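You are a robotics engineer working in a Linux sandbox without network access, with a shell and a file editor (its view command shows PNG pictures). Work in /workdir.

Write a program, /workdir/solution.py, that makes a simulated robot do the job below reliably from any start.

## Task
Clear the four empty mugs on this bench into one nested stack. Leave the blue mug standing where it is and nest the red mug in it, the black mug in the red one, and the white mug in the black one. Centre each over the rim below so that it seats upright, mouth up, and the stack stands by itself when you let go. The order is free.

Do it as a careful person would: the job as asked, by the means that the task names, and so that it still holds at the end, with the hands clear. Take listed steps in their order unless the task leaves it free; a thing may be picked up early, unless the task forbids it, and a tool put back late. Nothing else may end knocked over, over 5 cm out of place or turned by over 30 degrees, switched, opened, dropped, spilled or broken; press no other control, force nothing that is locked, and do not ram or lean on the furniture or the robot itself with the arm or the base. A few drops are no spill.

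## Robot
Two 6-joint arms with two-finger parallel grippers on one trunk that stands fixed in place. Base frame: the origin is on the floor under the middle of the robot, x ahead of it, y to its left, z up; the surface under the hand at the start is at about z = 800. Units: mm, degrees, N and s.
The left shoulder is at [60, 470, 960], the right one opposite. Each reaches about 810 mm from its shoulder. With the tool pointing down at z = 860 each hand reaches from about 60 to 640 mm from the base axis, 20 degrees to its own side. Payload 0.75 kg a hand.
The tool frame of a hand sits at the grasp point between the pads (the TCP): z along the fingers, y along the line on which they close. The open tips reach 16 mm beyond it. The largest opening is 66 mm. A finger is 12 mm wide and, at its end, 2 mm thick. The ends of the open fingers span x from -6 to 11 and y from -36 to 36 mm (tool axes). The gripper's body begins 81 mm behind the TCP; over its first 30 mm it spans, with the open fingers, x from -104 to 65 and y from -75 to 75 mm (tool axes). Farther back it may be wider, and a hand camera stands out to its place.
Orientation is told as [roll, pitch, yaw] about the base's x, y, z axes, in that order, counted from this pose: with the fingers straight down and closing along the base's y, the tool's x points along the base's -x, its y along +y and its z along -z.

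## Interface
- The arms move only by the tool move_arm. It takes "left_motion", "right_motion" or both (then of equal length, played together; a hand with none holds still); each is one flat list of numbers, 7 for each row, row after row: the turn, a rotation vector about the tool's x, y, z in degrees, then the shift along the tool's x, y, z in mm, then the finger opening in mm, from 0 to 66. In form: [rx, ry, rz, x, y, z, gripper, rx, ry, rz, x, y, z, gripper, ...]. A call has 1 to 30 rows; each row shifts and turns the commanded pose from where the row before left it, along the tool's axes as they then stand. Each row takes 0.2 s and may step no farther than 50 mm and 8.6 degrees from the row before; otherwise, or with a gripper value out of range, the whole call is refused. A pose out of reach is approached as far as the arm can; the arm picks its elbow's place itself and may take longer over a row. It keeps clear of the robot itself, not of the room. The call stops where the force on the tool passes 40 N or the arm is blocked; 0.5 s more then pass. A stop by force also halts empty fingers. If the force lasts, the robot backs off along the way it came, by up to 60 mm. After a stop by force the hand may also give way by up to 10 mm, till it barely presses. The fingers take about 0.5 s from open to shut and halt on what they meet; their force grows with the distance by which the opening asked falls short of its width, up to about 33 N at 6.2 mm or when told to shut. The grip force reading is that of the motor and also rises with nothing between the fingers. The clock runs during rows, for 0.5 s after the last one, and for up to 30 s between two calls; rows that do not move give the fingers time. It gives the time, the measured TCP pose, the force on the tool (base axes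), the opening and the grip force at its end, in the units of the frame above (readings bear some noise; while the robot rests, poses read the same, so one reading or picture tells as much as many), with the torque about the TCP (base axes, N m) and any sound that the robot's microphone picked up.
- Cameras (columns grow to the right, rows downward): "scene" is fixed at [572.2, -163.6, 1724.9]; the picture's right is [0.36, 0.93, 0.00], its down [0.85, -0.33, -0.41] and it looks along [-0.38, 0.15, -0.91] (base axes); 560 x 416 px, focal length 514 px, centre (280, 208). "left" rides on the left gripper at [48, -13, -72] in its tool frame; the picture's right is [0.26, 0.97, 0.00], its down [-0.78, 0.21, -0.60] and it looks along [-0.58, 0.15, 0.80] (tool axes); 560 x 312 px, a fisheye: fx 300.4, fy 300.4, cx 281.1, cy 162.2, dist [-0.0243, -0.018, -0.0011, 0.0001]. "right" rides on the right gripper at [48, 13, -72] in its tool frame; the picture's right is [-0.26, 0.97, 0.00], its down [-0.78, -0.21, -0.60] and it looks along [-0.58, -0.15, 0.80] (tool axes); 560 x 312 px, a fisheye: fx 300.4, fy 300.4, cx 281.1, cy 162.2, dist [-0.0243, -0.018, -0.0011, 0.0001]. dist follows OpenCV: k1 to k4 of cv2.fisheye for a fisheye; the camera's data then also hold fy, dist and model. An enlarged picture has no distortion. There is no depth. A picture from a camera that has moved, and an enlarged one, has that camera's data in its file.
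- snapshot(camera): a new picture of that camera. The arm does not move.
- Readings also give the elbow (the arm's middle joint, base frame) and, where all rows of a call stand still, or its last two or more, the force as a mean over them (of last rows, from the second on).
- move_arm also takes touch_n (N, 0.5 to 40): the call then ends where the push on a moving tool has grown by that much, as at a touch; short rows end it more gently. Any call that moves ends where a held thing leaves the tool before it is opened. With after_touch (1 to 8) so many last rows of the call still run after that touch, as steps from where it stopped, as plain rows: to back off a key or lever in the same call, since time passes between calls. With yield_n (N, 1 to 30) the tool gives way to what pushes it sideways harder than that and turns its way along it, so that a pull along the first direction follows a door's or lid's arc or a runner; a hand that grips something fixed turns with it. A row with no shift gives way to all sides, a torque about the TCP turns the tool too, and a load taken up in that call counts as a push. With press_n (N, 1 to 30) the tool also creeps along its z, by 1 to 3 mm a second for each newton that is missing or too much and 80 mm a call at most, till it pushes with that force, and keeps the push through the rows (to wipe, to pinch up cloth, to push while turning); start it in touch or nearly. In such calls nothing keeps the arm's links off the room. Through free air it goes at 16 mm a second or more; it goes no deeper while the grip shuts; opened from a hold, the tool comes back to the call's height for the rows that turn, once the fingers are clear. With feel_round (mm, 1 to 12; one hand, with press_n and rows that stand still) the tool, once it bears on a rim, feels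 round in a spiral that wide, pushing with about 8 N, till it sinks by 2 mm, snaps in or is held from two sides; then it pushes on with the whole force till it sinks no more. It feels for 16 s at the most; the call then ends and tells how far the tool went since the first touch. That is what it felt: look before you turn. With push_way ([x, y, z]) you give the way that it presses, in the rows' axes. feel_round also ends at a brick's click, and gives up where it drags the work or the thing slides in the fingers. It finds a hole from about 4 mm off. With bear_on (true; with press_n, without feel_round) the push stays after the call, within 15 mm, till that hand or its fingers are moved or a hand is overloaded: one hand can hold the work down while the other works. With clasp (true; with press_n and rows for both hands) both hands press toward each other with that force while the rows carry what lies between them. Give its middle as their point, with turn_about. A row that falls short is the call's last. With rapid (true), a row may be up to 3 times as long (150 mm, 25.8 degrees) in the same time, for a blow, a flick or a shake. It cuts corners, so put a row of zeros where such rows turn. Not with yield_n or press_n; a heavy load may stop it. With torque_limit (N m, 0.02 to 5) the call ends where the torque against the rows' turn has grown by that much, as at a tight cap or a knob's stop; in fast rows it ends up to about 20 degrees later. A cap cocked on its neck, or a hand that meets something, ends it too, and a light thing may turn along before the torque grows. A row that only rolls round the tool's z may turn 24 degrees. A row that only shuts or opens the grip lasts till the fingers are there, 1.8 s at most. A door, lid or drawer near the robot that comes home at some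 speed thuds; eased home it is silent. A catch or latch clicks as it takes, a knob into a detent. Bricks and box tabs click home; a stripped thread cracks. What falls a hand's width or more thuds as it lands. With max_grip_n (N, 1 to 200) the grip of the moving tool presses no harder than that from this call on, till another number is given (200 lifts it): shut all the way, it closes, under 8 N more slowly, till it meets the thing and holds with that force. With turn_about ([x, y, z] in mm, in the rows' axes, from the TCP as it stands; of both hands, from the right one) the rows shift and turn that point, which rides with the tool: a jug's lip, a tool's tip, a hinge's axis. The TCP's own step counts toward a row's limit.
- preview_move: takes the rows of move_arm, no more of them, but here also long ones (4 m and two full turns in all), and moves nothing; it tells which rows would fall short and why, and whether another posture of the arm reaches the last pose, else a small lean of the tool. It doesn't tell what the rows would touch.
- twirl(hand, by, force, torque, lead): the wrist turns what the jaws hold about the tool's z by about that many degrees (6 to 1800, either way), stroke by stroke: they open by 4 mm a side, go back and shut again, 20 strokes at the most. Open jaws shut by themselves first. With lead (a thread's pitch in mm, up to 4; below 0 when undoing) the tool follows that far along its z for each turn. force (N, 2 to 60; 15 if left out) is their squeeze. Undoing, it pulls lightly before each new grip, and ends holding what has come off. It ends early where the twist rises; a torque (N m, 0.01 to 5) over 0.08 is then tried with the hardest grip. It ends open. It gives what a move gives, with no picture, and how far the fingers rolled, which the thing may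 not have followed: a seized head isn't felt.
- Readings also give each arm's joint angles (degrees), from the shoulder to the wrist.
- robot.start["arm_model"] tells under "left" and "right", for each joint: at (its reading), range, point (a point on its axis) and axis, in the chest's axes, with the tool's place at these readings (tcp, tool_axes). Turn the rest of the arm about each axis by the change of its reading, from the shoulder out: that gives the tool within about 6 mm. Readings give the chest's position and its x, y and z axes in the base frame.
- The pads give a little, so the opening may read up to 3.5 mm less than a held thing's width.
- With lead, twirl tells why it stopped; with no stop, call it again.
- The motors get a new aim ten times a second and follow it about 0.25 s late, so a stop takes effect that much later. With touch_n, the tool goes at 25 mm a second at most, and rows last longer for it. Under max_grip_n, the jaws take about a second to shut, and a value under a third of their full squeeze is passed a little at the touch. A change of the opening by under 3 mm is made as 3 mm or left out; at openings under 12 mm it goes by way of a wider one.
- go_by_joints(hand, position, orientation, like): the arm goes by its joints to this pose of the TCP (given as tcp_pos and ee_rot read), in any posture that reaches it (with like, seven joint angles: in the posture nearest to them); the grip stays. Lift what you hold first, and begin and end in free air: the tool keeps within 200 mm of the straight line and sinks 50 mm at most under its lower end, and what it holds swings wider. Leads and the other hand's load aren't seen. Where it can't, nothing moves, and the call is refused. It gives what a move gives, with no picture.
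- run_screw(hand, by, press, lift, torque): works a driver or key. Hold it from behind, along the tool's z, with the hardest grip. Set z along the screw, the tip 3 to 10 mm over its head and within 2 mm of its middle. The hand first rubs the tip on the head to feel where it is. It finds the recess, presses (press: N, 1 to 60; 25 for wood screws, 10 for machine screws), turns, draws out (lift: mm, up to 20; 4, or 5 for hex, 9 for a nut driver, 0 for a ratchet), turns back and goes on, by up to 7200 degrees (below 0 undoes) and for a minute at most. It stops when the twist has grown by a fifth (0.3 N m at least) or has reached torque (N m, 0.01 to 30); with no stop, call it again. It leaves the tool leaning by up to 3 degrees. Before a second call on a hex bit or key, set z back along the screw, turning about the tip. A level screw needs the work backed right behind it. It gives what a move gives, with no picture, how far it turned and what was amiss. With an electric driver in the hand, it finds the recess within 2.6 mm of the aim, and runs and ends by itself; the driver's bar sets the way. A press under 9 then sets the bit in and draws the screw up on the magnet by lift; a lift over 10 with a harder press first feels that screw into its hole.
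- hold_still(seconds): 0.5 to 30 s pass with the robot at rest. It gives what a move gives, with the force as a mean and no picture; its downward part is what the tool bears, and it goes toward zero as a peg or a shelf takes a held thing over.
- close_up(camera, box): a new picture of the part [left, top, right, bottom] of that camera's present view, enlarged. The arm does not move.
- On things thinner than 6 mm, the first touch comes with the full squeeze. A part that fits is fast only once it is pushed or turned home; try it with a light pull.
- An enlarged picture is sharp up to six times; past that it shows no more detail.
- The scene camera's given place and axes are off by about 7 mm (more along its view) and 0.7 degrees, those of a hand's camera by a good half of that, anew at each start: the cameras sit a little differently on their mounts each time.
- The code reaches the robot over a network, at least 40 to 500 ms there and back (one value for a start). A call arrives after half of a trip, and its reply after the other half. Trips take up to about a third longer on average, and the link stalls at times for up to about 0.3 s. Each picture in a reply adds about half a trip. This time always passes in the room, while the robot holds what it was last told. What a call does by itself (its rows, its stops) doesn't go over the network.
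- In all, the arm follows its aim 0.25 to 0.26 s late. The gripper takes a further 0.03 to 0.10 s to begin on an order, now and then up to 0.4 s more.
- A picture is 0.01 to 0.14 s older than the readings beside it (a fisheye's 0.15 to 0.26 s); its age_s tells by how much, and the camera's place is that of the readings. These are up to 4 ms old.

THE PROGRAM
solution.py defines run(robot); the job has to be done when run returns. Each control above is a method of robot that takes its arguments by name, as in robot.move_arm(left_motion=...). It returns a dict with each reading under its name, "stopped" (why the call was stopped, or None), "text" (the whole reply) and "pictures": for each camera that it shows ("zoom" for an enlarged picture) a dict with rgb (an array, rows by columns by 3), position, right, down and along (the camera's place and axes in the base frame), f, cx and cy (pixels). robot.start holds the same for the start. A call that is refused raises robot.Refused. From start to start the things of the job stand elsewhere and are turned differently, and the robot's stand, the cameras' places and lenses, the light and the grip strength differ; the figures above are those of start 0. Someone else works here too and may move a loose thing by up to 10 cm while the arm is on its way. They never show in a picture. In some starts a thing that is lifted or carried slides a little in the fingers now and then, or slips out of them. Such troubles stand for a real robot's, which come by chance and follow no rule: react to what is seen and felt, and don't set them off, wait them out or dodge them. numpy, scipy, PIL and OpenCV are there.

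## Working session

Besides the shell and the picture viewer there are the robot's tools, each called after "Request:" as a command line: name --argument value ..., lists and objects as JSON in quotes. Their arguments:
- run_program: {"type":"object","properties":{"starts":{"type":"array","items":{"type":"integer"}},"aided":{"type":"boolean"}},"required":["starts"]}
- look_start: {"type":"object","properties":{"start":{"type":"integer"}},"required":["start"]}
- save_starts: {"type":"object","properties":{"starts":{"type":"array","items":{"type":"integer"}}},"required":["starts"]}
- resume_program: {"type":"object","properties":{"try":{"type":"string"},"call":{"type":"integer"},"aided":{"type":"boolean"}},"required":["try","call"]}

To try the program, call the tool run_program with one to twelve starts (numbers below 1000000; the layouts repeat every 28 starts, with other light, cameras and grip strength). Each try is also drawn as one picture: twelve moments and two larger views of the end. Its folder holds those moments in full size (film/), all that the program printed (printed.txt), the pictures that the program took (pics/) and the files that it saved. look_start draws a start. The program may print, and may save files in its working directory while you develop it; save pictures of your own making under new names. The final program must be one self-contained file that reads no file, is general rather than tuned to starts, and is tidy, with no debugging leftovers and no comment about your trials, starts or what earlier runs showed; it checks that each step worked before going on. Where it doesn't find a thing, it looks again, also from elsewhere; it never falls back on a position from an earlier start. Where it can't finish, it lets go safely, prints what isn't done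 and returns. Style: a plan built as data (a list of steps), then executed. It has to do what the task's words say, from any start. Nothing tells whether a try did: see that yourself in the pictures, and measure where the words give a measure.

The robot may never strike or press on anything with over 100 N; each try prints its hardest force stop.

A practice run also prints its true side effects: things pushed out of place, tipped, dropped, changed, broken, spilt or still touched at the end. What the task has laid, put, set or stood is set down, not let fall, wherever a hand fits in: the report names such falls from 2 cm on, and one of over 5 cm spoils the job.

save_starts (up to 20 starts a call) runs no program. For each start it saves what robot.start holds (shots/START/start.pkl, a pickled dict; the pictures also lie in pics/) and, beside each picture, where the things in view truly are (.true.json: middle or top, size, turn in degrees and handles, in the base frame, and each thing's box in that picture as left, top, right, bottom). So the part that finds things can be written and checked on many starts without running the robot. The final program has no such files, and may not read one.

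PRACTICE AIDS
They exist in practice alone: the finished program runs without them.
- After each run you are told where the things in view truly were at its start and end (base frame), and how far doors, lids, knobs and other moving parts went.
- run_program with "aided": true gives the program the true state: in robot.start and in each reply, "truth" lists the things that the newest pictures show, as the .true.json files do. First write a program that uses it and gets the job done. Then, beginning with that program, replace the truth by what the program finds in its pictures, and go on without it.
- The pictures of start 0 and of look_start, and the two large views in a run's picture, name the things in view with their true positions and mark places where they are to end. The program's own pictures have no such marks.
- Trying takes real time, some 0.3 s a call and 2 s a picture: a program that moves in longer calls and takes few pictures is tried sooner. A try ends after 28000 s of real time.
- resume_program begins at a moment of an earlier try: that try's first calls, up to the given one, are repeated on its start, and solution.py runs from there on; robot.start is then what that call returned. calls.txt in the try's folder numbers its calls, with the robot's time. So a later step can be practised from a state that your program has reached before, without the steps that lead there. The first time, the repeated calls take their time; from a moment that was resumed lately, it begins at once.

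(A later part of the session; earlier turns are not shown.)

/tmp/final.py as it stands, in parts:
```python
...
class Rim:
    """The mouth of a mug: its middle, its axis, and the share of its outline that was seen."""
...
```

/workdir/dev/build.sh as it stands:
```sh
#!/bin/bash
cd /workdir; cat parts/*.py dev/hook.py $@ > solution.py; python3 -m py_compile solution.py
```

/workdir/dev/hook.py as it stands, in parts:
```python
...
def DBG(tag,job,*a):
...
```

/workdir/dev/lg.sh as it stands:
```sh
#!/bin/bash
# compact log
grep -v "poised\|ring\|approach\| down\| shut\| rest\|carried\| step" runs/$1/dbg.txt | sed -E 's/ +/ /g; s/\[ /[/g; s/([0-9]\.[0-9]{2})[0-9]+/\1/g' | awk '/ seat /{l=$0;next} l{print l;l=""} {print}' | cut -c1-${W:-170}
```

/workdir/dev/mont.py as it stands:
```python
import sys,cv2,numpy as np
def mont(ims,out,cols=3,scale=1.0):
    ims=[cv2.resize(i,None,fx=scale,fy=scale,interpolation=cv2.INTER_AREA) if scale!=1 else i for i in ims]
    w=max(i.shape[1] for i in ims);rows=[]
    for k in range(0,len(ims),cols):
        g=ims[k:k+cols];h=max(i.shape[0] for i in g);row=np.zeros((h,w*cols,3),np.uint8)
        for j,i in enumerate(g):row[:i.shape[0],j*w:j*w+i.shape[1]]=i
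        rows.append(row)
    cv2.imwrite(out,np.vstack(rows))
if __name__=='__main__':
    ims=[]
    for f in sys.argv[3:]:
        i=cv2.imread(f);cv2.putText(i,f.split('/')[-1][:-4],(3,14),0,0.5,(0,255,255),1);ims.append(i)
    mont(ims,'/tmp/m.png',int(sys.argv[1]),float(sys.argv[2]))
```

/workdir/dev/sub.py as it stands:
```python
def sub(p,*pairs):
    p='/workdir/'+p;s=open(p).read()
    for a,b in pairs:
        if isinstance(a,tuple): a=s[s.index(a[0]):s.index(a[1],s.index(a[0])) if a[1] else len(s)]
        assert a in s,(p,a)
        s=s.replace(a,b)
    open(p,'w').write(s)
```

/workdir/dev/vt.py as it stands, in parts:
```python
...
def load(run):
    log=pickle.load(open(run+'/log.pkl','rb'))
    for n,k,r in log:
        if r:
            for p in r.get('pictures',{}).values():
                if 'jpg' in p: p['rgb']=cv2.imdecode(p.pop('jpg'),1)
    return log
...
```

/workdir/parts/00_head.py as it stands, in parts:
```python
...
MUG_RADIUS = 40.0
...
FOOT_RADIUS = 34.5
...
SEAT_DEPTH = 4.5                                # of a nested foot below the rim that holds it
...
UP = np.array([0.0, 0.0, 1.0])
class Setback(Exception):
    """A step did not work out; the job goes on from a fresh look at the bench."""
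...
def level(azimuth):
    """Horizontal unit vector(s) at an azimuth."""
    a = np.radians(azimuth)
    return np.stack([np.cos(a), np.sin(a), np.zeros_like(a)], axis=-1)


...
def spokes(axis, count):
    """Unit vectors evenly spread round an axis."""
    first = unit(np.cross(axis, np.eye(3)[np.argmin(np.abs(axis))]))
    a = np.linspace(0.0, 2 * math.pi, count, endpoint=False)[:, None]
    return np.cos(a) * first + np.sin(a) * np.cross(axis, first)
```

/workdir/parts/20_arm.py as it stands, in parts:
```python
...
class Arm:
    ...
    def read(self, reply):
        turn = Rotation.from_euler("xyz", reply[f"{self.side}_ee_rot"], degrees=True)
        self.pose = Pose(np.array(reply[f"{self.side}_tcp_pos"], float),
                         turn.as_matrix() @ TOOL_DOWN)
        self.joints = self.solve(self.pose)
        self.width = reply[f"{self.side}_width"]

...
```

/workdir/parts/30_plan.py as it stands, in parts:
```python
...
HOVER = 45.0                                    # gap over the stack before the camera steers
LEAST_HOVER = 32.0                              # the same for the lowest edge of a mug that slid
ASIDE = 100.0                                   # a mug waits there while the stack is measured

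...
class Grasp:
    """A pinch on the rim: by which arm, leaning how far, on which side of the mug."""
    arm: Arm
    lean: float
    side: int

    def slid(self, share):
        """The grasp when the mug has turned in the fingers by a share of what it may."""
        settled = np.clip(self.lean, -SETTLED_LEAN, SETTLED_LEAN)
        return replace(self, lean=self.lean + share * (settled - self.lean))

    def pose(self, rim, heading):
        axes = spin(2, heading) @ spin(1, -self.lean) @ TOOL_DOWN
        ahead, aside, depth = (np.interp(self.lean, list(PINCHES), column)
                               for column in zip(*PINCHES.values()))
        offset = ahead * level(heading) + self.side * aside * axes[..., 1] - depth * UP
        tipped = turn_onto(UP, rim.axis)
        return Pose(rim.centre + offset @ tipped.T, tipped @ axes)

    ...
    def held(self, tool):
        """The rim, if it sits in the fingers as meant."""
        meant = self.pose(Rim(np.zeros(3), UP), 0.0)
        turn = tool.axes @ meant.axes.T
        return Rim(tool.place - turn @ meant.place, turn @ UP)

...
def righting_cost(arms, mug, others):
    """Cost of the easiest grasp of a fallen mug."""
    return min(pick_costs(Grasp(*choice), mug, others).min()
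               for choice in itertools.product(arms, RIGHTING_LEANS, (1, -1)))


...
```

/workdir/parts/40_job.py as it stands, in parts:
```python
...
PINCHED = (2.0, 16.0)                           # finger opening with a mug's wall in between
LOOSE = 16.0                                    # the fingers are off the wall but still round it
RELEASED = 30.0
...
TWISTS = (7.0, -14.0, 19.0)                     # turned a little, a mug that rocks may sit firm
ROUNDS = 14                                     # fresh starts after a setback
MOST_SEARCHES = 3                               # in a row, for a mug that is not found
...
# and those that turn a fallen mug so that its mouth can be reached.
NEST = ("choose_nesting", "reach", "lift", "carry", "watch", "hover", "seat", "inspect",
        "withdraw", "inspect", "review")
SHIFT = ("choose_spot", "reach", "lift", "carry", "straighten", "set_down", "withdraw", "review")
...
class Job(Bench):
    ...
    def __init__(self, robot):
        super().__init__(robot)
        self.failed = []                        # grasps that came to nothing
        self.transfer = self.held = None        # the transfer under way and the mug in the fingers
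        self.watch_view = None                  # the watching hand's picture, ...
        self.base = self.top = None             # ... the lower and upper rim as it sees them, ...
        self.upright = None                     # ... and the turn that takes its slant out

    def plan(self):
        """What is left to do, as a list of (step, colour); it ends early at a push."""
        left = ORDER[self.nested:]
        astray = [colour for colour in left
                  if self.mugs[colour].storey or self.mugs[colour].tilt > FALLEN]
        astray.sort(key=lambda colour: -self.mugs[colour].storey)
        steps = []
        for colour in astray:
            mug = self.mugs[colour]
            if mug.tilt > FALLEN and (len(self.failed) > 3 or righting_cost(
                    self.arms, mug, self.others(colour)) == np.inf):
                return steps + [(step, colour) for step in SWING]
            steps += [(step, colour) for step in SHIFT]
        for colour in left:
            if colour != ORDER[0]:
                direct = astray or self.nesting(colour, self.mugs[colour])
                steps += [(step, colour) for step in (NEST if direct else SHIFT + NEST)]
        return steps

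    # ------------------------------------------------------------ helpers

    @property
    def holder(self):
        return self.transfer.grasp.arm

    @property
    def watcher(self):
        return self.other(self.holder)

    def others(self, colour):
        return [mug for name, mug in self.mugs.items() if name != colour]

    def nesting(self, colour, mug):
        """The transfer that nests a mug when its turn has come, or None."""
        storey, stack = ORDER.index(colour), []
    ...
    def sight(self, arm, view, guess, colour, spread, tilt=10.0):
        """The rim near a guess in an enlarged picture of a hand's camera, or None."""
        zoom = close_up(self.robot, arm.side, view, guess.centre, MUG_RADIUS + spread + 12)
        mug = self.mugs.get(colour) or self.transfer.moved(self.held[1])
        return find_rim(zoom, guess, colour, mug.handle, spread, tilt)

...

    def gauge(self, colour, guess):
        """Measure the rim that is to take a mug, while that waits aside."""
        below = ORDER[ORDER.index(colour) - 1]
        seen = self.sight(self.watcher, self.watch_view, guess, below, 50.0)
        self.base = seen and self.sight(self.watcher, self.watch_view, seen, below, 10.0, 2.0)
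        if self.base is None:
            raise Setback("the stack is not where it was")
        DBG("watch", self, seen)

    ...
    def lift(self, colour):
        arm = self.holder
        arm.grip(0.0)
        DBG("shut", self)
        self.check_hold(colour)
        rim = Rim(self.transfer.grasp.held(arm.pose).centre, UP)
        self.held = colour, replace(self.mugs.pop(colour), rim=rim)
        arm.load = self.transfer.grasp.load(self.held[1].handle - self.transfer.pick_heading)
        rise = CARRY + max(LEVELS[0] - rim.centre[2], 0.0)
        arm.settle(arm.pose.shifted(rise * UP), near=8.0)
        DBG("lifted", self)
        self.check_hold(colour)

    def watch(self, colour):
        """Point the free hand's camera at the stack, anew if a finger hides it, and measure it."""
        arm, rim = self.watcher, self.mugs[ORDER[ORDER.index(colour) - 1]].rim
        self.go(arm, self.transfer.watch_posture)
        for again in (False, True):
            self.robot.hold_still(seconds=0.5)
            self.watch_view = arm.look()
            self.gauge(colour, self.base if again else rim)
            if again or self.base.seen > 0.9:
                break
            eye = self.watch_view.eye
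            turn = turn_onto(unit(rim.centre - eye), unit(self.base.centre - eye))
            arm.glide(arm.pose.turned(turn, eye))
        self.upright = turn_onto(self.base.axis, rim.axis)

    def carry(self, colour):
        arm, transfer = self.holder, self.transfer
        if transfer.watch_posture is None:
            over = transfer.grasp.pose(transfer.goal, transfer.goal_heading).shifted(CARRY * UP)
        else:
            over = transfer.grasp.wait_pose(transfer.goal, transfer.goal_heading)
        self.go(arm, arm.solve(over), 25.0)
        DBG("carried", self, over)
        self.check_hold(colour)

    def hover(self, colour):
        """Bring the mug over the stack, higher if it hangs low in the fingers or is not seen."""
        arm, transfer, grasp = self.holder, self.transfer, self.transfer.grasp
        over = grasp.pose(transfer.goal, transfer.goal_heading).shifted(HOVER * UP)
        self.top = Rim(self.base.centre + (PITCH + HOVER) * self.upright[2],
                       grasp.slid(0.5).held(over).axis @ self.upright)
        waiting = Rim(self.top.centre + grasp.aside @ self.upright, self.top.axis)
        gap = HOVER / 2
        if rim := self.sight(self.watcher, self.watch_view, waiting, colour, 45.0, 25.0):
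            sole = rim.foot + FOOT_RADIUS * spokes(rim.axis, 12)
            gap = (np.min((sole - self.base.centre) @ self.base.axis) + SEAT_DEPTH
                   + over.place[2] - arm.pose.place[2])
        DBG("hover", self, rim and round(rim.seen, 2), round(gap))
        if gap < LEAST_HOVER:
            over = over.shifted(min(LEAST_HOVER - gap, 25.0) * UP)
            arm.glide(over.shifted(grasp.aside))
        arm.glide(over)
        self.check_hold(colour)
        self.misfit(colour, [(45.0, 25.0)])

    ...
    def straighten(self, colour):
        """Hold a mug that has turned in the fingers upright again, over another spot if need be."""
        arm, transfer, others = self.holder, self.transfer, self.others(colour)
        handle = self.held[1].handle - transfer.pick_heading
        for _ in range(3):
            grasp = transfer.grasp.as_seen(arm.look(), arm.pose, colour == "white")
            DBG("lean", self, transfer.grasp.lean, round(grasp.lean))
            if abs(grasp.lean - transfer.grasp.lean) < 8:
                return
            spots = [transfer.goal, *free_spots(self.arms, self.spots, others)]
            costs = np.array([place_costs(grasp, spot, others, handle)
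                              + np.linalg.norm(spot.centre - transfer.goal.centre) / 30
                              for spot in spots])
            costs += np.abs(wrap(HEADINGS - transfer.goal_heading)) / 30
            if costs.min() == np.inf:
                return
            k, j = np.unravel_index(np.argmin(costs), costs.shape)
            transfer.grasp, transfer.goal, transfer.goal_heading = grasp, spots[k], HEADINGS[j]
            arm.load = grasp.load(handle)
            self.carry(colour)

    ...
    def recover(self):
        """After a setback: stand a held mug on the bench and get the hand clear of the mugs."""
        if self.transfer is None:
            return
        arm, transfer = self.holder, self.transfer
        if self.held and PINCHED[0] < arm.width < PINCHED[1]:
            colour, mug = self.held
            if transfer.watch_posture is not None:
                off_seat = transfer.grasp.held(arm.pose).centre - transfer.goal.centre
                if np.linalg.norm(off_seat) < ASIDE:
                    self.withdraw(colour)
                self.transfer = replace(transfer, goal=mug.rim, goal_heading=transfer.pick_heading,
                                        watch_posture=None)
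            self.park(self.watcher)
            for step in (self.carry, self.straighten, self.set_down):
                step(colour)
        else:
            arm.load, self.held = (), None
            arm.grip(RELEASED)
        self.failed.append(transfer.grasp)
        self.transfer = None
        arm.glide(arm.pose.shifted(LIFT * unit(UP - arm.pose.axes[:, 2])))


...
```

```bash
cd /workdir; W=170 sh dev/lg.sh 042_start235 | tail -9; python3 - <<'E'
exec(open('/workdir/dev/vt.py').read())
L=load('runs/042_start235');C=[e for e in L[1:] if not e[0].startswith('note')]
for i in range(375,396):
    n,k,r=C[i]
    if n=='move_arm' and 'right_motion' in k: print(i+1,len(k['right_motion'])//7,r['right_tcp_pos'],r['right_ee_rot'],r['right_width'],r['stopped'] and r['stopped'][:18],[l for l in r['text'].split('\n') if 'sound' in l or 'heard' in l])
E
python3 - <<'E'
import cv2,glob,numpy as np
f=sorted(glob.glob('/workdir/runs/042_start235/film/*.png'));print([x.split('/')[-1] for x in f])
cv2.imwrite('/tmp/m.png',np.hstack([cv2.resize(cv2.imread(x),(450,334)) for x in f[8:11]]))
E
```

```text
354 629.4 opened 3 tcp [370.2 -40.5 1084. ] w42.5 F[-7. 9. -5.]
359 634.6 seat off [-0.3 0.3 0.6] tilt [-0. 1.4] seen0.99 tcp [368.2 -37.7 1157.2] w42.5 F[3. -3. -5.] 
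375 648.6 survey white [480 -261 895] h296 t0 blue [410 -42 895] h284 t0 red [409 -45 986] h240 t1 black [408 -45 1076] h382 t1 
375 648.6 choose right 45.0 1 90.0 70.0 goal [407.7 -43.6 1166.5] cost9.4
385 679.0 lifted tcp [437.6 -257. 916.1] w7.4 F[1. 2. -11.]
386 683.5 SETBACK the right arm was stopped (stopped in row 7 (right hand): the held thing left the tool; the commanded pose is now the measured one) tcp [421.3 -216.2 10
480 820.0 SETBACK not found: the white mug 
573 955.7 SETBACK not found: the white mug 
665 1090.2 SETBACK not found: the white mug 
376 23 [445.7, -300.2, 943.0] [0.5, -45.7, 89.8] 42.0 None []
379 3 [436.8, -302.3, 952.5] [1.7, -44.6, 88.5] 42.0 None []
382 8 [438.0, -253.9, 926.7] [1.3, -44.1, 89.1] 42.0 None []
383 6 [438.1, -254.2, 889.8] [0.7, -44.4, 89.9] 42.0 None []
384 4 [438.3, -254.6, 889.6] [1.1, -44.4, 89.3] 7.4 None []
385 5 [437.6, -257.0, 916.1] [2.1, -44.1, 88.1] 7.4 None []
386 19 [421.3, -216.2, 1032.2] [-0.6, -44.3, 86.0] 0.0 stopped in row 7 ( []
387 4 [421.4, -216.3, 1032.2] [-0.5, -44.2, 85.8] 30.0 None ['heard: thud, thud']
388 9 [418.3, -242.5, 1095.0] [-2.2, -44.2, 86.6] 30.0 None []
389 21 [243.7, -515.9, 1120.3] [0.5, -21.2, -0.3] 66.0 None []
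['00_0s.png', '01_42s.png', '02_94s.png', '03_142s.png', '04_201s.png', '05_277s.png', '06_468s.png', '07_594s.png', '08_693s.png', '09_814s.png', '10_961s.png', '11_1094s.png']
```

View /tmp/m.png

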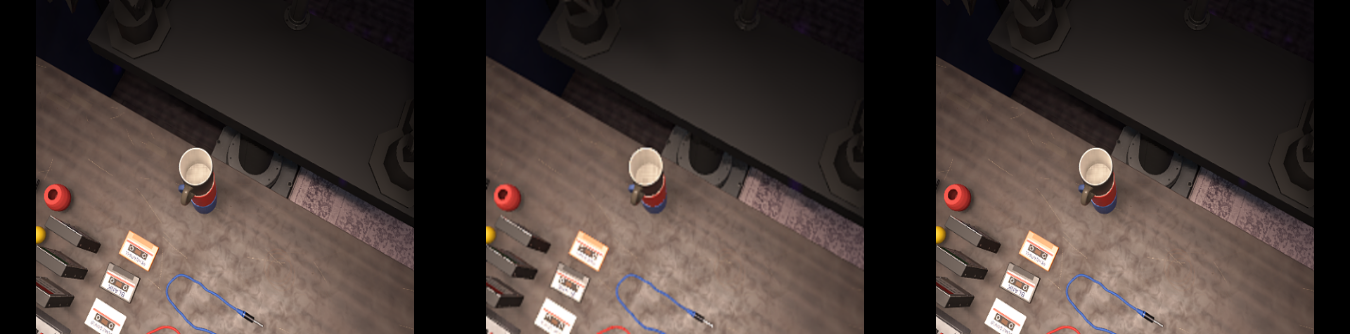

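```bash
cd /workdir; f(){ sed -E 's/ +/ /g; s/\[ /[/g' | cut -c1-150; }; awk '$1>=127 && $1<=135' runs/042_start15/dbg.txt | f; echo; grep -B7 -A3 "does not get" runs/042_start226/dbg.txt | grep -v ring | f; echo; grep "survey\|SETB" runs/042_start230/dbg.txt | grep -o "^ *[0-9]* .\{5\}\|blue \[[^]]*\] h[0-9-]*" | paste - - | f
```

```text
127 231.3 hover 0.69 19 tcp [347.2 -101.8 1203.4] w3.5 F[-4. -6. -7.]
130 241.8 seat off [-9. 14.2 28. ] tilt [6.9 -2.4] seen0.66 tcp [344.2 0.5 1215.4] w3.5 F[-14. -21. -20.] T:(371 -6 1192 t8)
131 241.8 seat off [-9. 15. 28.7] tilt [6.9 -2.5] seen0.67 tcp [344.2 0.5 1215.4] w3.5 F[-14. -21. -20.] T:(371 -6 1193 t8)
133 248.2 seat off [1.4 -1.5 22.8] tilt [0.7 0.1] seen0.67 tcp [342.1 -10.5 1206.1] w3.5 F[16. 22. 12.] T:(377 -20 1189 t1)
135 250.6 seat off [-9.5 3.5 4.9] tilt [5.3 -2.3] seen0.71 tcp [338.4 -9.8 1190.6] w3.8 F[13. 19. 10.] T:(374 -17 1077 t0) (369 -17 1169 t6)

152 222.6 survey white [504 -43 895] h72 t0 blue [362 25 895] h16 t0 red [362 25 986] h260 t0 black [362 25 1076] h104 t0 T:(502 -47 894 t0)
152 222.6 choose left 45.0 1 -70.0 -40.0 goal [362.1 24.3 1166.5] cost14.9
155 237.6 approach seen0.94 skew [1.7 1.1] centre [504.4 -43. 895.7] move [-0.1 0.4 1.8] 
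157 242.3 poised tcp [539.8 -39.3 925.1] w42.0 F[-10. 8. 1.]
160 246.1 down 1.5003807828501734 tcp [538.7 -38.4 887.1] w42.0 F[-2. -0. -8.]
161 247.7 shut tcp [540. -37.5 889.7] w7.0 F[-3. 2. -1.]
163 250.4 lifted tcp [540.9 -38. 917.6] w6.3 F[7. -8. -10.]
166 260.6 SETBACK the left arm does not get to its place tcp [544.2 -4.5 894.9] w6.3 F[-21. 17. -3.]
167 265.2 carried err [-0.1 -0.5 8.1] tcp [540.2 -37.6 931.1] w6.3 F[-23. 21. -4.]
168 265.2 lean 45.0 41 tcp [540.2 -37.6 931.1] w6.3 F[-23. 21. -4.]
169 267.1 step 40.1387173683853 tcp [541.4 -36.8 925.1] w6.3 F[-14. 12. -1.]

 8 8.4	blue [344 -139 895] h130
 65 91.1	blue [345 -147 895] h130
121 194.4	blue [345 -153 895] h130
159 285.5	180 304.0
blue [344 -154 895] h130	218 375.0
blue [344 -153 895] h130	255 444.7
blue [342 -151 895] h130	293 516.3
blue [336 -142 895] h114	349 607.2
blue [337 -144 895] h114	409 704.1
blue [338 -145 895] h114	467 804.1
blue [338 -145 895] h114	
```

```bash
cd /workdir; python3 - <<'E'
exec(open('/workdir/dev/sub.py').read())
sub('parts/30_plan.py',
('''LEAST_HOVER = 32.0                              # the same for the lowest edge of a mug that slid
''','''LEAST_HOVER = 32.0                              # what has to be left of it under a mug that slid
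'''),
('''    """A pinch on the rim: by which arm, leaning how far, on which side of the mug."""
    arm: Arm
    lean: float
    side: int
''','''    """A pinch on the rim: the arm, its lean, the side of the mug, how far that has slid down."""
    arm: Arm
    lean: float
    side: int
    drop: float = 0.0
'''),
('''        offset = ahead * level(heading) + self.side * aside * axes[..., 1] - depth * UP
''','''        offset = (ahead * level(heading) + self.side * aside * axes[..., 1]
                  + (self.drop - depth) * UP)
'''))
sub('parts/40_job.py',
('''LOOSE = 16.0 ''','''FINGERTIP_GAP = 4.0                             # it narrows to this when only the tips hold on, ...
FINGERTIP_DROP = 20.0                           # ... and the mug then hangs this much lower
MOST_FAILED = 3                                 # so many failed grasps call for another way
LOOSE = 16.0 '''),
('''NEST = ("choose_nesting", "reach", "lift", "carry", "watch", "hover", "seat", "inspect",
        "withdraw", "inspect", "review")''','''NEST = ("choose_nesting", "reach", "lift", "check_pinch", "carry", "check_pinch", "watch", "hover",
        "seat", "inspect", "withdraw", "inspect", "review")'''),
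('''(len(self.failed) > 3 or righting_cost(''','''(len(self.failed) > MOST_FAILED or righting_cost('''),
('''        self.watch_view = None ''','''        self.first_width = 0.0                  # of the fingers when they had just shut on it
        self.watch_view = None '''),
('''    def gauge(self, colour, guess):''','''    def give_up_pinch(self, colour):
        """A mug held by the fingertips may fall on the stack: take it anew, while that is of use."""
        if len(self.failed) < MOST_FAILED:
            self.transfer.grasp.drop = FINGERTIP_DROP
            self.holder.load = self.transfer.grasp.load(self.held_handle)
            raise Setback(f"the {colour} mug has slid to the fingertips")

    def gauge(self, colour, guess):'''),
('''    def others(self, colour):''','''    @property
    def held_handle(self):
        """The azimuth of the held mug's handle, counted from the hand's heading."""
        return self.held[1].handle - self.transfer.pick_heading

    def others(self, colour):'''),
('''        arm.load = self.transfer.grasp.load(self.held[1].handle - self.transfer.pick_heading)
''','''        arm.load, self.first_width = self.transfer.grasp.load(self.held_handle), arm.width
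'''),
('''    def watch(self, colour):''','''    def check_pinch(self, colour):
        if self.holder.width < min(FINGERTIP_GAP, self.first_width - 0.7):
            self.give_up_pinch(colour)

    def watch(self, colour):'''),
('''        waiting = Rim(self.top.centre + grasp.aside @ self.upright, self.top.axis)
        gap = HOVER / 2
        if rim := self.sight(self.watcher, self.watch_view, waiting, colour, 45.0, 25.0):
            sole = rim.foot + FOOT_RADIUS * spokes(rim.axis, 12)
            gap = (np.min((sole - self.base.centre) @ self.base.axis) + SEAT_DEPTH
                   + over.place[2] - arm.pose.place[2])
        DBG("hover", self, rim and round(rim.seen, 2), round(gap))
''','''        waiting = Rim(self.top.centre + (arm.pose.place - over.place) @ self.upright, self.top.axis)
        gap = HOVER - FINGERTIP_DROP
        if rim := self.sight(self.watcher, self.watch_view, waiting, colour, 30.0, 25.0):
            drop = (waiting.centre - rim.centre) @ self.upright[2]
            DBG("hover", self, round(rim.seen, 2), round(drop), waiting.centre - rim.centre)
            if drop > FINGERTIP_DROP:
                self.give_up_pinch(colour)
            gap = HOVER - drop - FOOT_RADIUS * np.linalg.norm(np.cross(rim.axis, self.base.axis))
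'''),
('''        handle = self.held[1].handle - transfer.pick_heading
        for _ in range(3):''','''        handle = self.held_handle
        for _ in range(3):'''),
('''        arm, transfer = self.holder, self.transfer
        if self.held and PINCHED''','''        arm, transfer = self.holder, self.transfer
        self.failed.append(replace(transfer.grasp, drop=0.0))
        if self.held and PINCHED'''),
('''        self.failed.append(transfer.grasp)
''',''))
E
awk 'length>100' parts/*.py; python3 - <<'E'
exec(open('/workdir/dev/vt.py').read())
# the hover close-ups of the runs so far, refitted with the narrower spread
for d in sorted(glob.glob('runs/039*')+glob.glob('runs/042*')):
    T=[l for l in open(d+'/dbg.txt') if ' hover ' in l or ' seat ' in l]
    for a,b in zip(T,T[1:]):
        if ' hover ' in a and ' seat ' in b:
            s,g=a.split()[3:5];o=np.array(b.split('off')[1].replace('[',' ').replace(']',' ').split()[:3],float)
            if s=='None' or int(g)<32 or abs(o[2]-int(g))>8: print(d[5:],a.split()[0],s,g,o,a.split()[-4:-3])
E
```

```text
        """A mug held by the fingertips may fall on the stack: take it anew, while that is of use."""
039_start102 29 0.75 29 [ 4.9  3.1 31.2] ['w7.3']
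039_start102 89 None 22 [22.7  2.1 36.5] ['w6.5']
042_start123 28 0.58 23 [ 14.5 -21.9  53.5] ['w5.9']
042_start15 79 None 22 [  1.8 -14.5  55.3] ['F[']
042_start15 127 0.69 19 [-9.  14.2 28. ] ['w3.5']
042_start15 318 0.88 8 [-11.2  11.2  32.3] ['F[']
042_start200 598 0.81 28 [ 7.5 -2.  31.1] ['F[']
042_start226 82 0.56 32 [13.8 10.6 21.8] ['F[']
042_start226 233 0.51 0 [  3.5 -14.   63.1] ['F[']
042_start226 385 None 22 [ 3.3 -7.8 54.8] ['F[']
042_start230 26 0.81 19 [12.8 10.8 36. ] ['F[']
042_start230 141 0.83 26 [15.3 10.9 34.9] ['w4.4']
042_start230 314 0.68 41 [10.3  5.  30.6] ['F[']
042_start230 371 0.81 31 [13.3 -3.1 32.5] ['w4.6']
042_start235 78 None 22 [  6.6 -14.9  54.3] ['w7.4']
042_start235 291 0.75 32 [ 21.9 -16.7  41.3] ['w5.5']
```

```bash
cd /workdir; python3 - <<'E'
exec(open('/workdir/dev/sub.py').read())
sub('parts/40_job.py',
('''"""A mug held by the fingertips may fall on the stack: take it anew, while that is of use."""''',
 '''"""From the fingertips a mug may fall on the stack, so it is set down and taken anew."""'''),
('''        if rim := self.sight(self.watcher, self.watch_view, waiting, colour, 30.0, 25.0):
''','''        rim = self.sight(self.watcher, self.watch_view, waiting, colour, 30.0, 25.0)
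        if rim and rim.seen > 0.62:
'''),
('ROUNDS = 14 ','ROUNDS = 20 '),
('np.linalg.norm(off_seat) < ASIDE','np.linalg.norm(off_seat) < 2 * MUG_RADIUS'))
E
awk 'length>100' parts/*.py; python3 - <<'E'
import pickle
L=pickle.load(open('/workdir/runs/042_start15/log.pkl','rb'))
print([(t['centre'],t['tilt']) for t in [r for n,k,r in L if r and r.get('truth') and n=='snapshot' and k['camera']=='scene'][-1]['truth'] if t['name']=='mug'])
E
sh dev/build.sh
```

```text
[([587.0, -109.0, 849.0], 175), ([440.0, -82.0, 831.0], 89), ([453.0, 107.0, 847.0], 0), ([436.0, -192.0, 847.0], 0)]
```

Request:
run_program --starts '[15,2,103,104,105,114,200,230,221,118]' --aided true

```text
start 15: the program ran to its end; ended at 312 s after 175 calls; force stops 0; side effects: none; picture: runs/043_start15/film.png
truly, at the start (base frame, mm): mug middle [440.0, 143.0, 847.0], turned 145.0 degrees; mug middle [368.0, -32.0, 847.0], turned -115.0 degrees; mug middle [518.0, -37.0, 847.0], turned -99.0 degrees; mug middle [443.0, -208.0, 847.0], turned 1.0 degrees; blue second plug middle [602.0, 158.0, 807.0], turned 0.0 degrees; rehearsal cassette middle [607.0, -200.0, 805.0], turned -89.0 degrees
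truly, at the end (base frame, mm): mug middle [358.0, -18.0, 939.0], turned -174.0 degrees; mug middle [368.0, -32.0, 847.0], turned -115.0 degrees; mug middle [364.0, -28.0, 1030.0], turned -136.0 degrees; mug middle [392.0, -27.0, 1121.0], turned -34.0 degrees
truly, parts that move: session bench purple drawer slides from 0 (shut) to 340 (open) mm: 0 at the start, 0 to 0 on the way, 0 at the end; lead tester test button slides from 0 (shut) to 3 (open) mm: -0 at the start, -0 to -0 on the way, -0 at the end; session bench black drawer slides from 0 (shut) to 340 (open) mm: 0 at the start, 0 to 0 on the way, 0 at the end; lead tester power switch turns from 0 (shut) to 50 (open) degrees: -0 at the start, -0 to -0 on the way, -0 at the end
The four mugs stand in one stack.

start 2: the program ran to its end; ended at 417 s after 234 calls; force stops 0; side effects: none; picture: runs/043_start2/film.png
truly, at the start (base frame, mm): mug middle [359.0, 204.0, 847.0], turned -30.0 degrees; mug middle [379.0, 30.0, 847.0], turned 17.0 degrees; mug middle [523.0, 24.0, 847.0], turned 92.0 degrees; mug middle [453.0, -200.0, 847.0], turned 26.0 degrees; blue second plug middle [602.0, 208.0, 807.0], turned 0.0 degrees; blue first plug middle [677.0, 218.0, 807.0], turned 0.0 degrees; blue patch lead middle [640.0, 63.0, 804.0]; rehearsal cassette middle [607.0, -150.0, 805.0], turned -89.0 degrees; microphone lead middle [639.0, 431.0, 805.0]
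truly, at the end (base frame, mm): mug middle [364.0, 7.0, 938.0], turned -84.0 degrees; mug middle [379.0, 30.0, 847.0], turned 17.0 degrees; mug middle [361.0, 39.0, 1030.0], turned 101.0 degrees; mug middle [373.0, 40.0, 1121.0], turned 61.0 degrees
truly, parts that move: session bench purple drawer slides from 0 (shut) to 340 (open) mm: 0 at the start, 0 to 0 on the way, 0 at the end; session bench black drawer slides from 0 (shut) to 340 (open) mm: 0 at the start, 0 to 0 on the way, 0 at the end; lead tester power switch turns from 0 (shut) to 50 (open) degrees: -0 at the start, -0 to -0 on the way, -0 at the end; lead tester test button slides from 0 (shut) to 3 (open) mm: -0 at the start, -0 to -0 on the way, -0 at the end; session bench grey drawer slides from 0 (shut) to 340 (open) mm: 0 at the start, 0 to 0 on the way, 0 at the end; television remote mute button slides from 0 (shut) to 3 (open) mm: -0 at the start, -0 to -0 on the way, -0 at the end
Setback: the white mug has to stand elsewhere first.
Setback: the white mug has to stand elsewhere first.
The four mugs stand in one stack.

start 103: the program ran to its end; ended at 357 s after 194 calls; force stops 0; side effects: none; picture: runs/043_start103/film.png
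truly, at the start (base frame, mm): mug middle [401.0, 261.0, 847.0], turned 33.0 degrees; mug middle [322.0, -14.0, 847.0], turned 56.0 degrees; mug middle [471.0, -14.0, 847.0], turned -71.0 degrees; mug middle [416.0, -155.0, 847.0], turned 9.0 degrees; blue second plug middle [552.0, 158.0, 807.0], turned 0.0 degrees; rehearsal cassette middle [557.0, -200.0, 805.0], turned -89.0 degrees; blue first plug middle [627.0, 168.0, 807.0], turned 0.0 degrees; blue patch lead middle [590.0, 13.0, 804.0]; session bench purple drawer middle [406.0, -30.0, 678.0], slid to 0.0 (shut 0.0, open 340.0); microphone lead middle [589.0, 381.0, 805.0]
truly, at the end (base frame, mm): mug middle [326.0, -40.0, 939.0], turned -36.0 degrees; mug middle [322.0, -14.0, 847.0], turned 56.0 degrees; mug middle [323.0, -44.0, 1030.0], turned -52.0 degrees; mug middle [327.0, -39.0, 1121.0], turned -28.0 degrees; red foam windscreen middle [552.0, -475.0, 835.0]
truly, parts that move: session bench purple drawer slides from 0 (shut) to 340 (open) mm: 0 at the start, 0 to 0 on the way, 0 at the end; session bench black drawer slides from 0 (shut) to 340 (open) mm: 0 at the start, 0 to 0 on the way, 0 at the end; green microphone end plug release tab turns from 0 (shut) to 9 (open) degrees: -0 at the start, -0 to -0 on the way, -0 at the end; television remote mute button slides from 0 (shut) to 3 (open) mm: -0 at the start, -0 to -0 on the way, -0 at the end; lead tester test button slides from 0 (shut) to 3 (open) mm: -0 at the start, -0 to -0 on the way, -0 at the end; lead tester power switch turns from 0 (shut) to 50 (open) degrees: -0 at the start, -0 to -0 on the way, -0 at the end
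The four mugs stand in one stack.

start 104: the program ran to its end; ended at 412 s after 194 calls; force stops 0; side effects: none; picture: runs/043_start104/film.png
truly, at the start (base frame, mm): mug middle [384.0, 92.0, 847.0], turned -13.0 degrees; mug middle [286.0, -72.0, 847.0], turned 175.0 degrees; mug middle [475.0, -93.0, 847.0], turned 88.0 degrees; mug middle [366.0, -243.0, 847.0], turned 147.0 degrees; blue second plug middle [552.0, 108.0, 807.0], turned 0.0 degrees; rehearsal cassette middle [557.0, -250.0, 805.0], turned -89.0 degrees; blue patch lead middle [590.0, -37.0, 804.0]; blue first plug middle [627.0, 118.0, 807.0], turned 0.0 degrees; session bench purple drawer middle [406.0, -80.0, 678.0], slid to 0.0 (shut 0.0, open 340.0)
truly, at the end (base frame, mm): mug middle [309.0, -92.0, 938.0], turned -75.0 degrees; mug middle [286.0, -72.0, 847.0], turned 174.0 degrees; mug middle [307.0, -58.0, 1030.0], turned 85.0 degrees; mug middle [306.0, -56.0, 1121.0], turned 87.0 degrees; red foam windscreen middle [552.0, -525.0, 835.0]
truly, parts that move: session bench purple drawer slides from 0 (shut) to 340 (open) mm: 0 at the start, 0 to 0 on the way, 0 at the end; session bench black drawer slides from 0 (shut) to 340 (open) mm: 0 at the start, 0 to 0 on the way, 0 at the end; lead tester power switch turns from 0 (shut) to 50 (open) degrees: -0 at the start, -0 to -0 on the way, -0 at the end; lead tester test button slides from 0 (shut) to 3 (open) mm: -0 at the start, -0 to -0 on the way, -0 at the end; cassette record key slides from 0 (shut) to 3 (open) mm: -0 at the start, -0 to -0 on the way, -0 at the end
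Setback: the black mug has slid to the fingertips.
The four mugs stand in one stack.

start 105: the program ran to its end; ended at 335 s after 225 calls; force stops 0; side effects: none; picture: runs/043_start105/film.png
truly, at the start (base frame, mm): mug middle [439.0, 200.0, 847.0], turned -122.0 degrees; mug middle [346.0, -60.0, 847.0], turned 179.0 degrees; mug middle [532.0, -7.0, 847.0], turned -88.0 degrees; mug middle [462.0, -227.0, 847.0], turned 167.0 degrees; blue second plug middle [602.0, 158.0, 807.0], turned 0.0 degrees
truly, at the end (base frame, mm): mug middle [366.0, -78.0, 939.0], turned -86.0 degrees; mug middle [346.0, -60.0, 847.0], turned 179.0 degrees; mug middle [368.0, -78.0, 1030.0], turned -78.0 degrees; mug middle [353.0, -50.0, 1122.0], turned 134.0 degrees
truly, parts that move: session bench black drawer slides from 0 (shut) to 340 (open) mm: 0 at the start, 0 to 0 on the way, 0 at the end; session bench purple drawer slides from 0 (shut) to 340 (open) mm: 0 at the start, 0 to 0 on the way, 0 at the end; lead tester test button slides from 0 (shut) to 3 (open) mm: -0 at the start, -0 to -0 on the way, -0 at the end; lead tester power switch turns from 0 (shut) to 50 (open) degrees: -0 at the start, -0 to -0 on the way, -0 at the end
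Setback: the left arm was stopped (stopped in row 3 (left hand): the held thing left the tool; the commanded pose is now the measured one).
The four mugs stand in one stack.

start 114: the program ran to its end; ended at 617 s after 335 calls; force stops 0; side effects: none; picture: runs/043_start114/film.png
truly, at the start (base frame, mm): mug middle [359.0, 204.0, 847.0], turned -30.0 degrees; mug middle [379.0, 30.0, 847.0], turned 17.0 degrees; mug middle [523.0, 24.0, 847.0], turned 92.0 degrees; mug middle [453.0, -200.0, 847.0], turned 26.0 degrees; blue second plug middle [602.0, 208.0, 807.0], turned 0.0 degrees; blue patch lead middle [640.0, 63.0, 804.0]
truly, at the end (base frame, mm): mug middle [353.0, 8.0, 939.0], turned -114.0 degrees; mug middle [377.0, 31.0, 847.0], turned 20.0 degrees; mug middle [360.0, 43.0, 1030.0], turned 92.0 degrees; mug middle [353.0, 44.0, 1121.0], turned 120.0 degrees
truly, parts that move: session bench purple drawer slides from 0 (shut) to 340 (open) mm: 0 at the start, 0 to 0 on the way, 0 at the end; session bench black drawer slides from 0 (shut) to 340 (open) mm: 0 at the start, 0 to 0 on the way, 0 at the end; lead tester power switch turns from 0 (shut) to 50 (open) degrees: -0 at the start, -0 to -0 on the way, -0 at the end; television remote mute button slides from 0 (shut) to 3 (open) mm: -0 at the start, -0 to -0 on the way, -0 at the end; session bench grey drawer slides from 0 (shut) to 340 (open) mm: 0 at the start, 0 to 0 on the way, 0 at the end
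Setback: the left arm was stopped (stopped in row 11 (left hand): the held thing left the tool; the commanded pose is now the measured one).
Setback: the white mug has to stand elsewhere first.
Setback: the right arm does not get to its place.
Setback: the right arm does not get to its place.
The four mugs stand in one stack.

start 200: the program ran to its end; ended at 425 s after 231 calls; force stops 0; side effects: none; picture: runs/043_start200/film.png
truly, at the start (base frame, mm): mug middle [305.0, 267.0, 847.0], turned 90.0 degrees; mug middle [324.0, 69.0, 847.0], turned -16.0 degrees; mug middle [469.0, 55.0, 847.0], turned 69.0 degrees; mug middle [379.0, -178.0, 847.0], turned 105.0 degrees; blue second plug middle [552.0, 208.0, 807.0], turned 0.0 degrees; rehearsal cassette middle [557.0, -150.0, 805.0], turned -89.0 degrees; blue patch lead middle [590.0, 63.0, 804.0]; blue first plug middle [627.0, 218.0, 807.0], turned 0.0 degrees; session bench purple drawer middle [406.0, 20.0, 678.0], slid to 0.0 (shut 0.0, open 340.0)
truly, at the end (base frame, mm): mug middle [289.0, 74.0, 939.0], turned 179.0 degrees; mug middle [324.0, 69.0, 847.0], turned -16.0 degrees; mug middle [324.0, 79.0, 1030.0], turned 17.0 degrees; mug middle [322.0, 60.0, 1121.0], turned -44.0 degrees; red foam windscreen middle [552.0, -425.0, 835.0]
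truly, parts that move: session bench purple drawer slides from 0 (shut) to 340 (open) mm: 0 at the start, 0 to 0 on the way, 0 at the end; session bench black drawer slides from 0 (shut) to 340 (open) mm: 0 at the start, 0 to 0 on the way, 0 at the end; lead tester test button slides from 0 (shut) to 3 (open) mm: -0 at the start, -0 to -0 on the way, -0 at the end; lead tester power switch turns from 0 (shut) to 50 (open) degrees: -0 at the start, -0 to -0 on the way, -0 at the end; cassette record key slides from 0 (shut) to 3 (open) mm: -0 at the start, -0 to -0 on the way, -0 at the end; cassette play key slides from 0 (shut) to 3 (open) mm: -0 at the start, -0 to -0 on the way, -0 at the end
Setback: the left arm was stopped (stopped in row 11 (left hand): the held thing left the tool; the commanded pose is now the measured one).
The four mugs stand in one stack.

start 230: the program ran to its end; ended at 360 s after 207 calls; force stops 0; side effects: none; picture: runs/043_start230/film.png
truly, at the start (base frame, mm): mug middle [285.0, 95.0, 847.0], turned 127.0 degrees; mug middle [329.0, -134.0, 847.0], turned 130.0 degrees; mug middle [478.0, -48.0, 847.0], turned 121.0 degrees; mug middle [422.0, -362.0, 847.0], turned 60.0 degrees; blue second plug middle [552.0, 108.0, 807.0], turned 0.0 degrees; blue patch lead middle [590.0, -37.0, 804.0]; session bench purple drawer middle [406.0, -80.0, 678.0], slid to 0.0 (shut 0.0, open 340.0); blue first plug middle [627.0, 118.0, 807.0], turned 0.0 degrees; rehearsal cassette middle [557.0, -250.0, 805.0], turned -89.0 degrees
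truly, at the end (base frame, mm): mug middle [325.0, -138.0, 938.0], turned 150.0 degrees; mug middle [329.0, -134.0, 847.0], turned 130.0 degrees; mug middle [328.0, -129.0, 1030.0], turned 125.0 degrees; mug middle [353.0, -133.0, 1121.0], turned 30.0 degrees; red foam windscreen middle [552.0, -525.0, 835.0]
truly, parts that move: session bench purple drawer slides from 0 (shut) to 340 (open) mm: 0 at the start, 0 to 0 on the way, 0 at the end; lead tester test button slides from 0 (shut) to 3 (open) mm: -0 at the start, -0 to -0 on the way, -0 at the end; lead tester power switch turns from 0 (shut) to 50 (open) degrees: -0 at the start, -0 to -0 on the way, -0 at the end; session bench grey drawer slides from 0 (shut) to 340 (open) mm: 0 at the start, 0 to 0 on the way, 0 at the end; television remote mute button slides from 0 (shut) to 3 (open) mm: -0 at the start, -0 to -0 on the way, -0 at the end; television remote source button slides from 0 (shut) to 3 (open) mm: -0 at the start, -0 to -0 on the way, -0 at the end; television remote power button slides from 0 (shut) to 3 (open) mm: -0 at the start, -0 to -0 on the way, -0 at the end
Setback: the right arm was stopped (stopped in row 7 (right hand): the held thing left the tool; the commanded pose is now the measured one).
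The four mugs stand in one stack.

start 221: the program ran to its end; ended at 325 s after 186 calls; force stops 0; side effects: none; picture: runs/043_start221/film.png
truly, at the start (base frame, mm): mug middle [339.0, 228.0, 847.0], turned -147.0 degrees; mug middle [344.0, -48.0, 847.0], turned -107.0 degrees; mug middle [472.0, -39.0, 847.0], turned -117.0 degrees; mug middle [424.0, -278.0, 847.0], turned 125.0 degrees; blue second plug middle [552.0, 158.0, 807.0], turned 0.0 degrees; rehearsal cassette middle [557.0, -200.0, 805.0], turned -89.0 degrees; session bench purple drawer middle [406.0, -30.0, 678.0], slid to 0.0 (shut 0.0, open 340.0); blue patch lead middle [590.0, 13.0, 804.0]
truly, at the end (base frame, mm): mug middle [355.0, -48.0, 939.0], turned -71.0 degrees; mug middle [344.0, -48.0, 847.0], turned -107.0 degrees; mug middle [332.0, -41.0, 1030.0], turned -147.0 degrees; mug middle [343.0, -14.0, 1122.0], turned 104.0 degrees; red foam windscreen middle [552.0, -475.0, 835.0]; green preamp end plug middle [537.0, 552.0, 810.0], turned 0.0 degrees
truly, parts that move: session bench purple drawer slides from 0 (shut) to 340 (open) mm: 0 at the start, 0 to 0 on the way, 0 at the end; session bench black drawer slides from 0 (shut) to 340 (open) mm: 0 at the start, 0 to 0 on the way, 0 at the end; headphone amplifier power switch turns from 0 (shut) to 50 (open) degrees: -0 at the start, -0 to -0 on the way, -0 at the end; lead tester power switch turns from 0 (shut) to 50 (open) degrees: -0 at the start, -0 to -0 on the way, -0 at the end; lead tester test button slides from 0 (shut) to 3 (open) mm: -0 at the start, -0 to -0 on the way, -0 at the end; session bench grey drawer slides from 0 (shut) to 340 (open) mm: 0 at the start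, 0 to 0 on the way, 0 at the end; television remote mute button slides from 0 (shut) to 3 (open) mm: -0 at the start, -0 to -0 on the way, -0 at the end
Setback: the white mug has slid to the fingertips.
The four mugs stand in one stack.

start 118: the program ran to its end; ended at 293 s after 176 calls; force stops 0; side effects: none; picture: runs/043_start118/film.png
truly, at the start (base frame, mm): mug middle [285.0, 95.0, 847.0], turned 127.0 degrees; mug middle [329.0, -134.0, 847.0], turned 130.0 degrees; mug middle [478.0, -48.0, 847.0], turned 121.0 degrees; mug middle [422.0, -362.0, 847.0], turned 60.0 degrees; old drive middle [607.0, -410.0, 873.0], turned -90.0 degrees; rehearsal cassette middle [557.0, -250.0, 805.0], turned -89.0 degrees; backup drive middle [677.0, -410.0, 873.0], turned -90.0 degrees; blank cassette middle [647.0, -260.0, 805.0], turned -86.0 degrees; blue second plug middle [552.0, 108.0, 807.0], turned 0.0 degrees; blue patch lead middle [590.0, -37.0, 804.0]; session drive middle [747.0, -410.0, 873.0], turned -90.0 degrees; egg shaker middle [657.0, -530.0, 828.0], turned 0.0 degrees; demo cassette middle [737.0, -250.0, 805.0], turned -89.0 degrees; blue first plug middle [627.0, 118.0, 807.0], turned 0.0 degrees
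truly, at the end (base frame, mm): mug middle [325.0, -139.0, 939.0], turned 151.0 degrees; mug middle [329.0, -134.0, 847.0], turned 130.0 degrees; mug middle [339.0, -128.0, 1030.0], turned 95.0 degrees; mug middle [323.0, -136.0, 1121.0], turned 153.0 degrees; red foam windscreen middle [552.0, -525.0, 835.0]; green preamp end plug middle [537.0, 502.0, 810.0], turned 0.0 degrees
truly, parts that move: session bench purple drawer slides from 0 (shut) to 340 (open) mm: 0 at the start, 0 to 0 on the way, 0 at the end; lead tester test button slides from 0 (shut) to 3 (open) mm: -0 at the start, -0 to -0 on the way, -0 at the end; lead tester power switch turns from 0 (shut) to 50 (open) degrees: -0 at the start, -0 to -0 on the way, -0 at the end; session bench grey drawer slides from 0 (shut) to 340 (open) mm: 0 at the start, 0 to 0 on the way, 0 at the end; television remote mute button slides from 0 (shut) to 3 (open) mm: -0 at the start, -0 to -0 on the way, -0 at the end
The four mugs stand in one stack.
```

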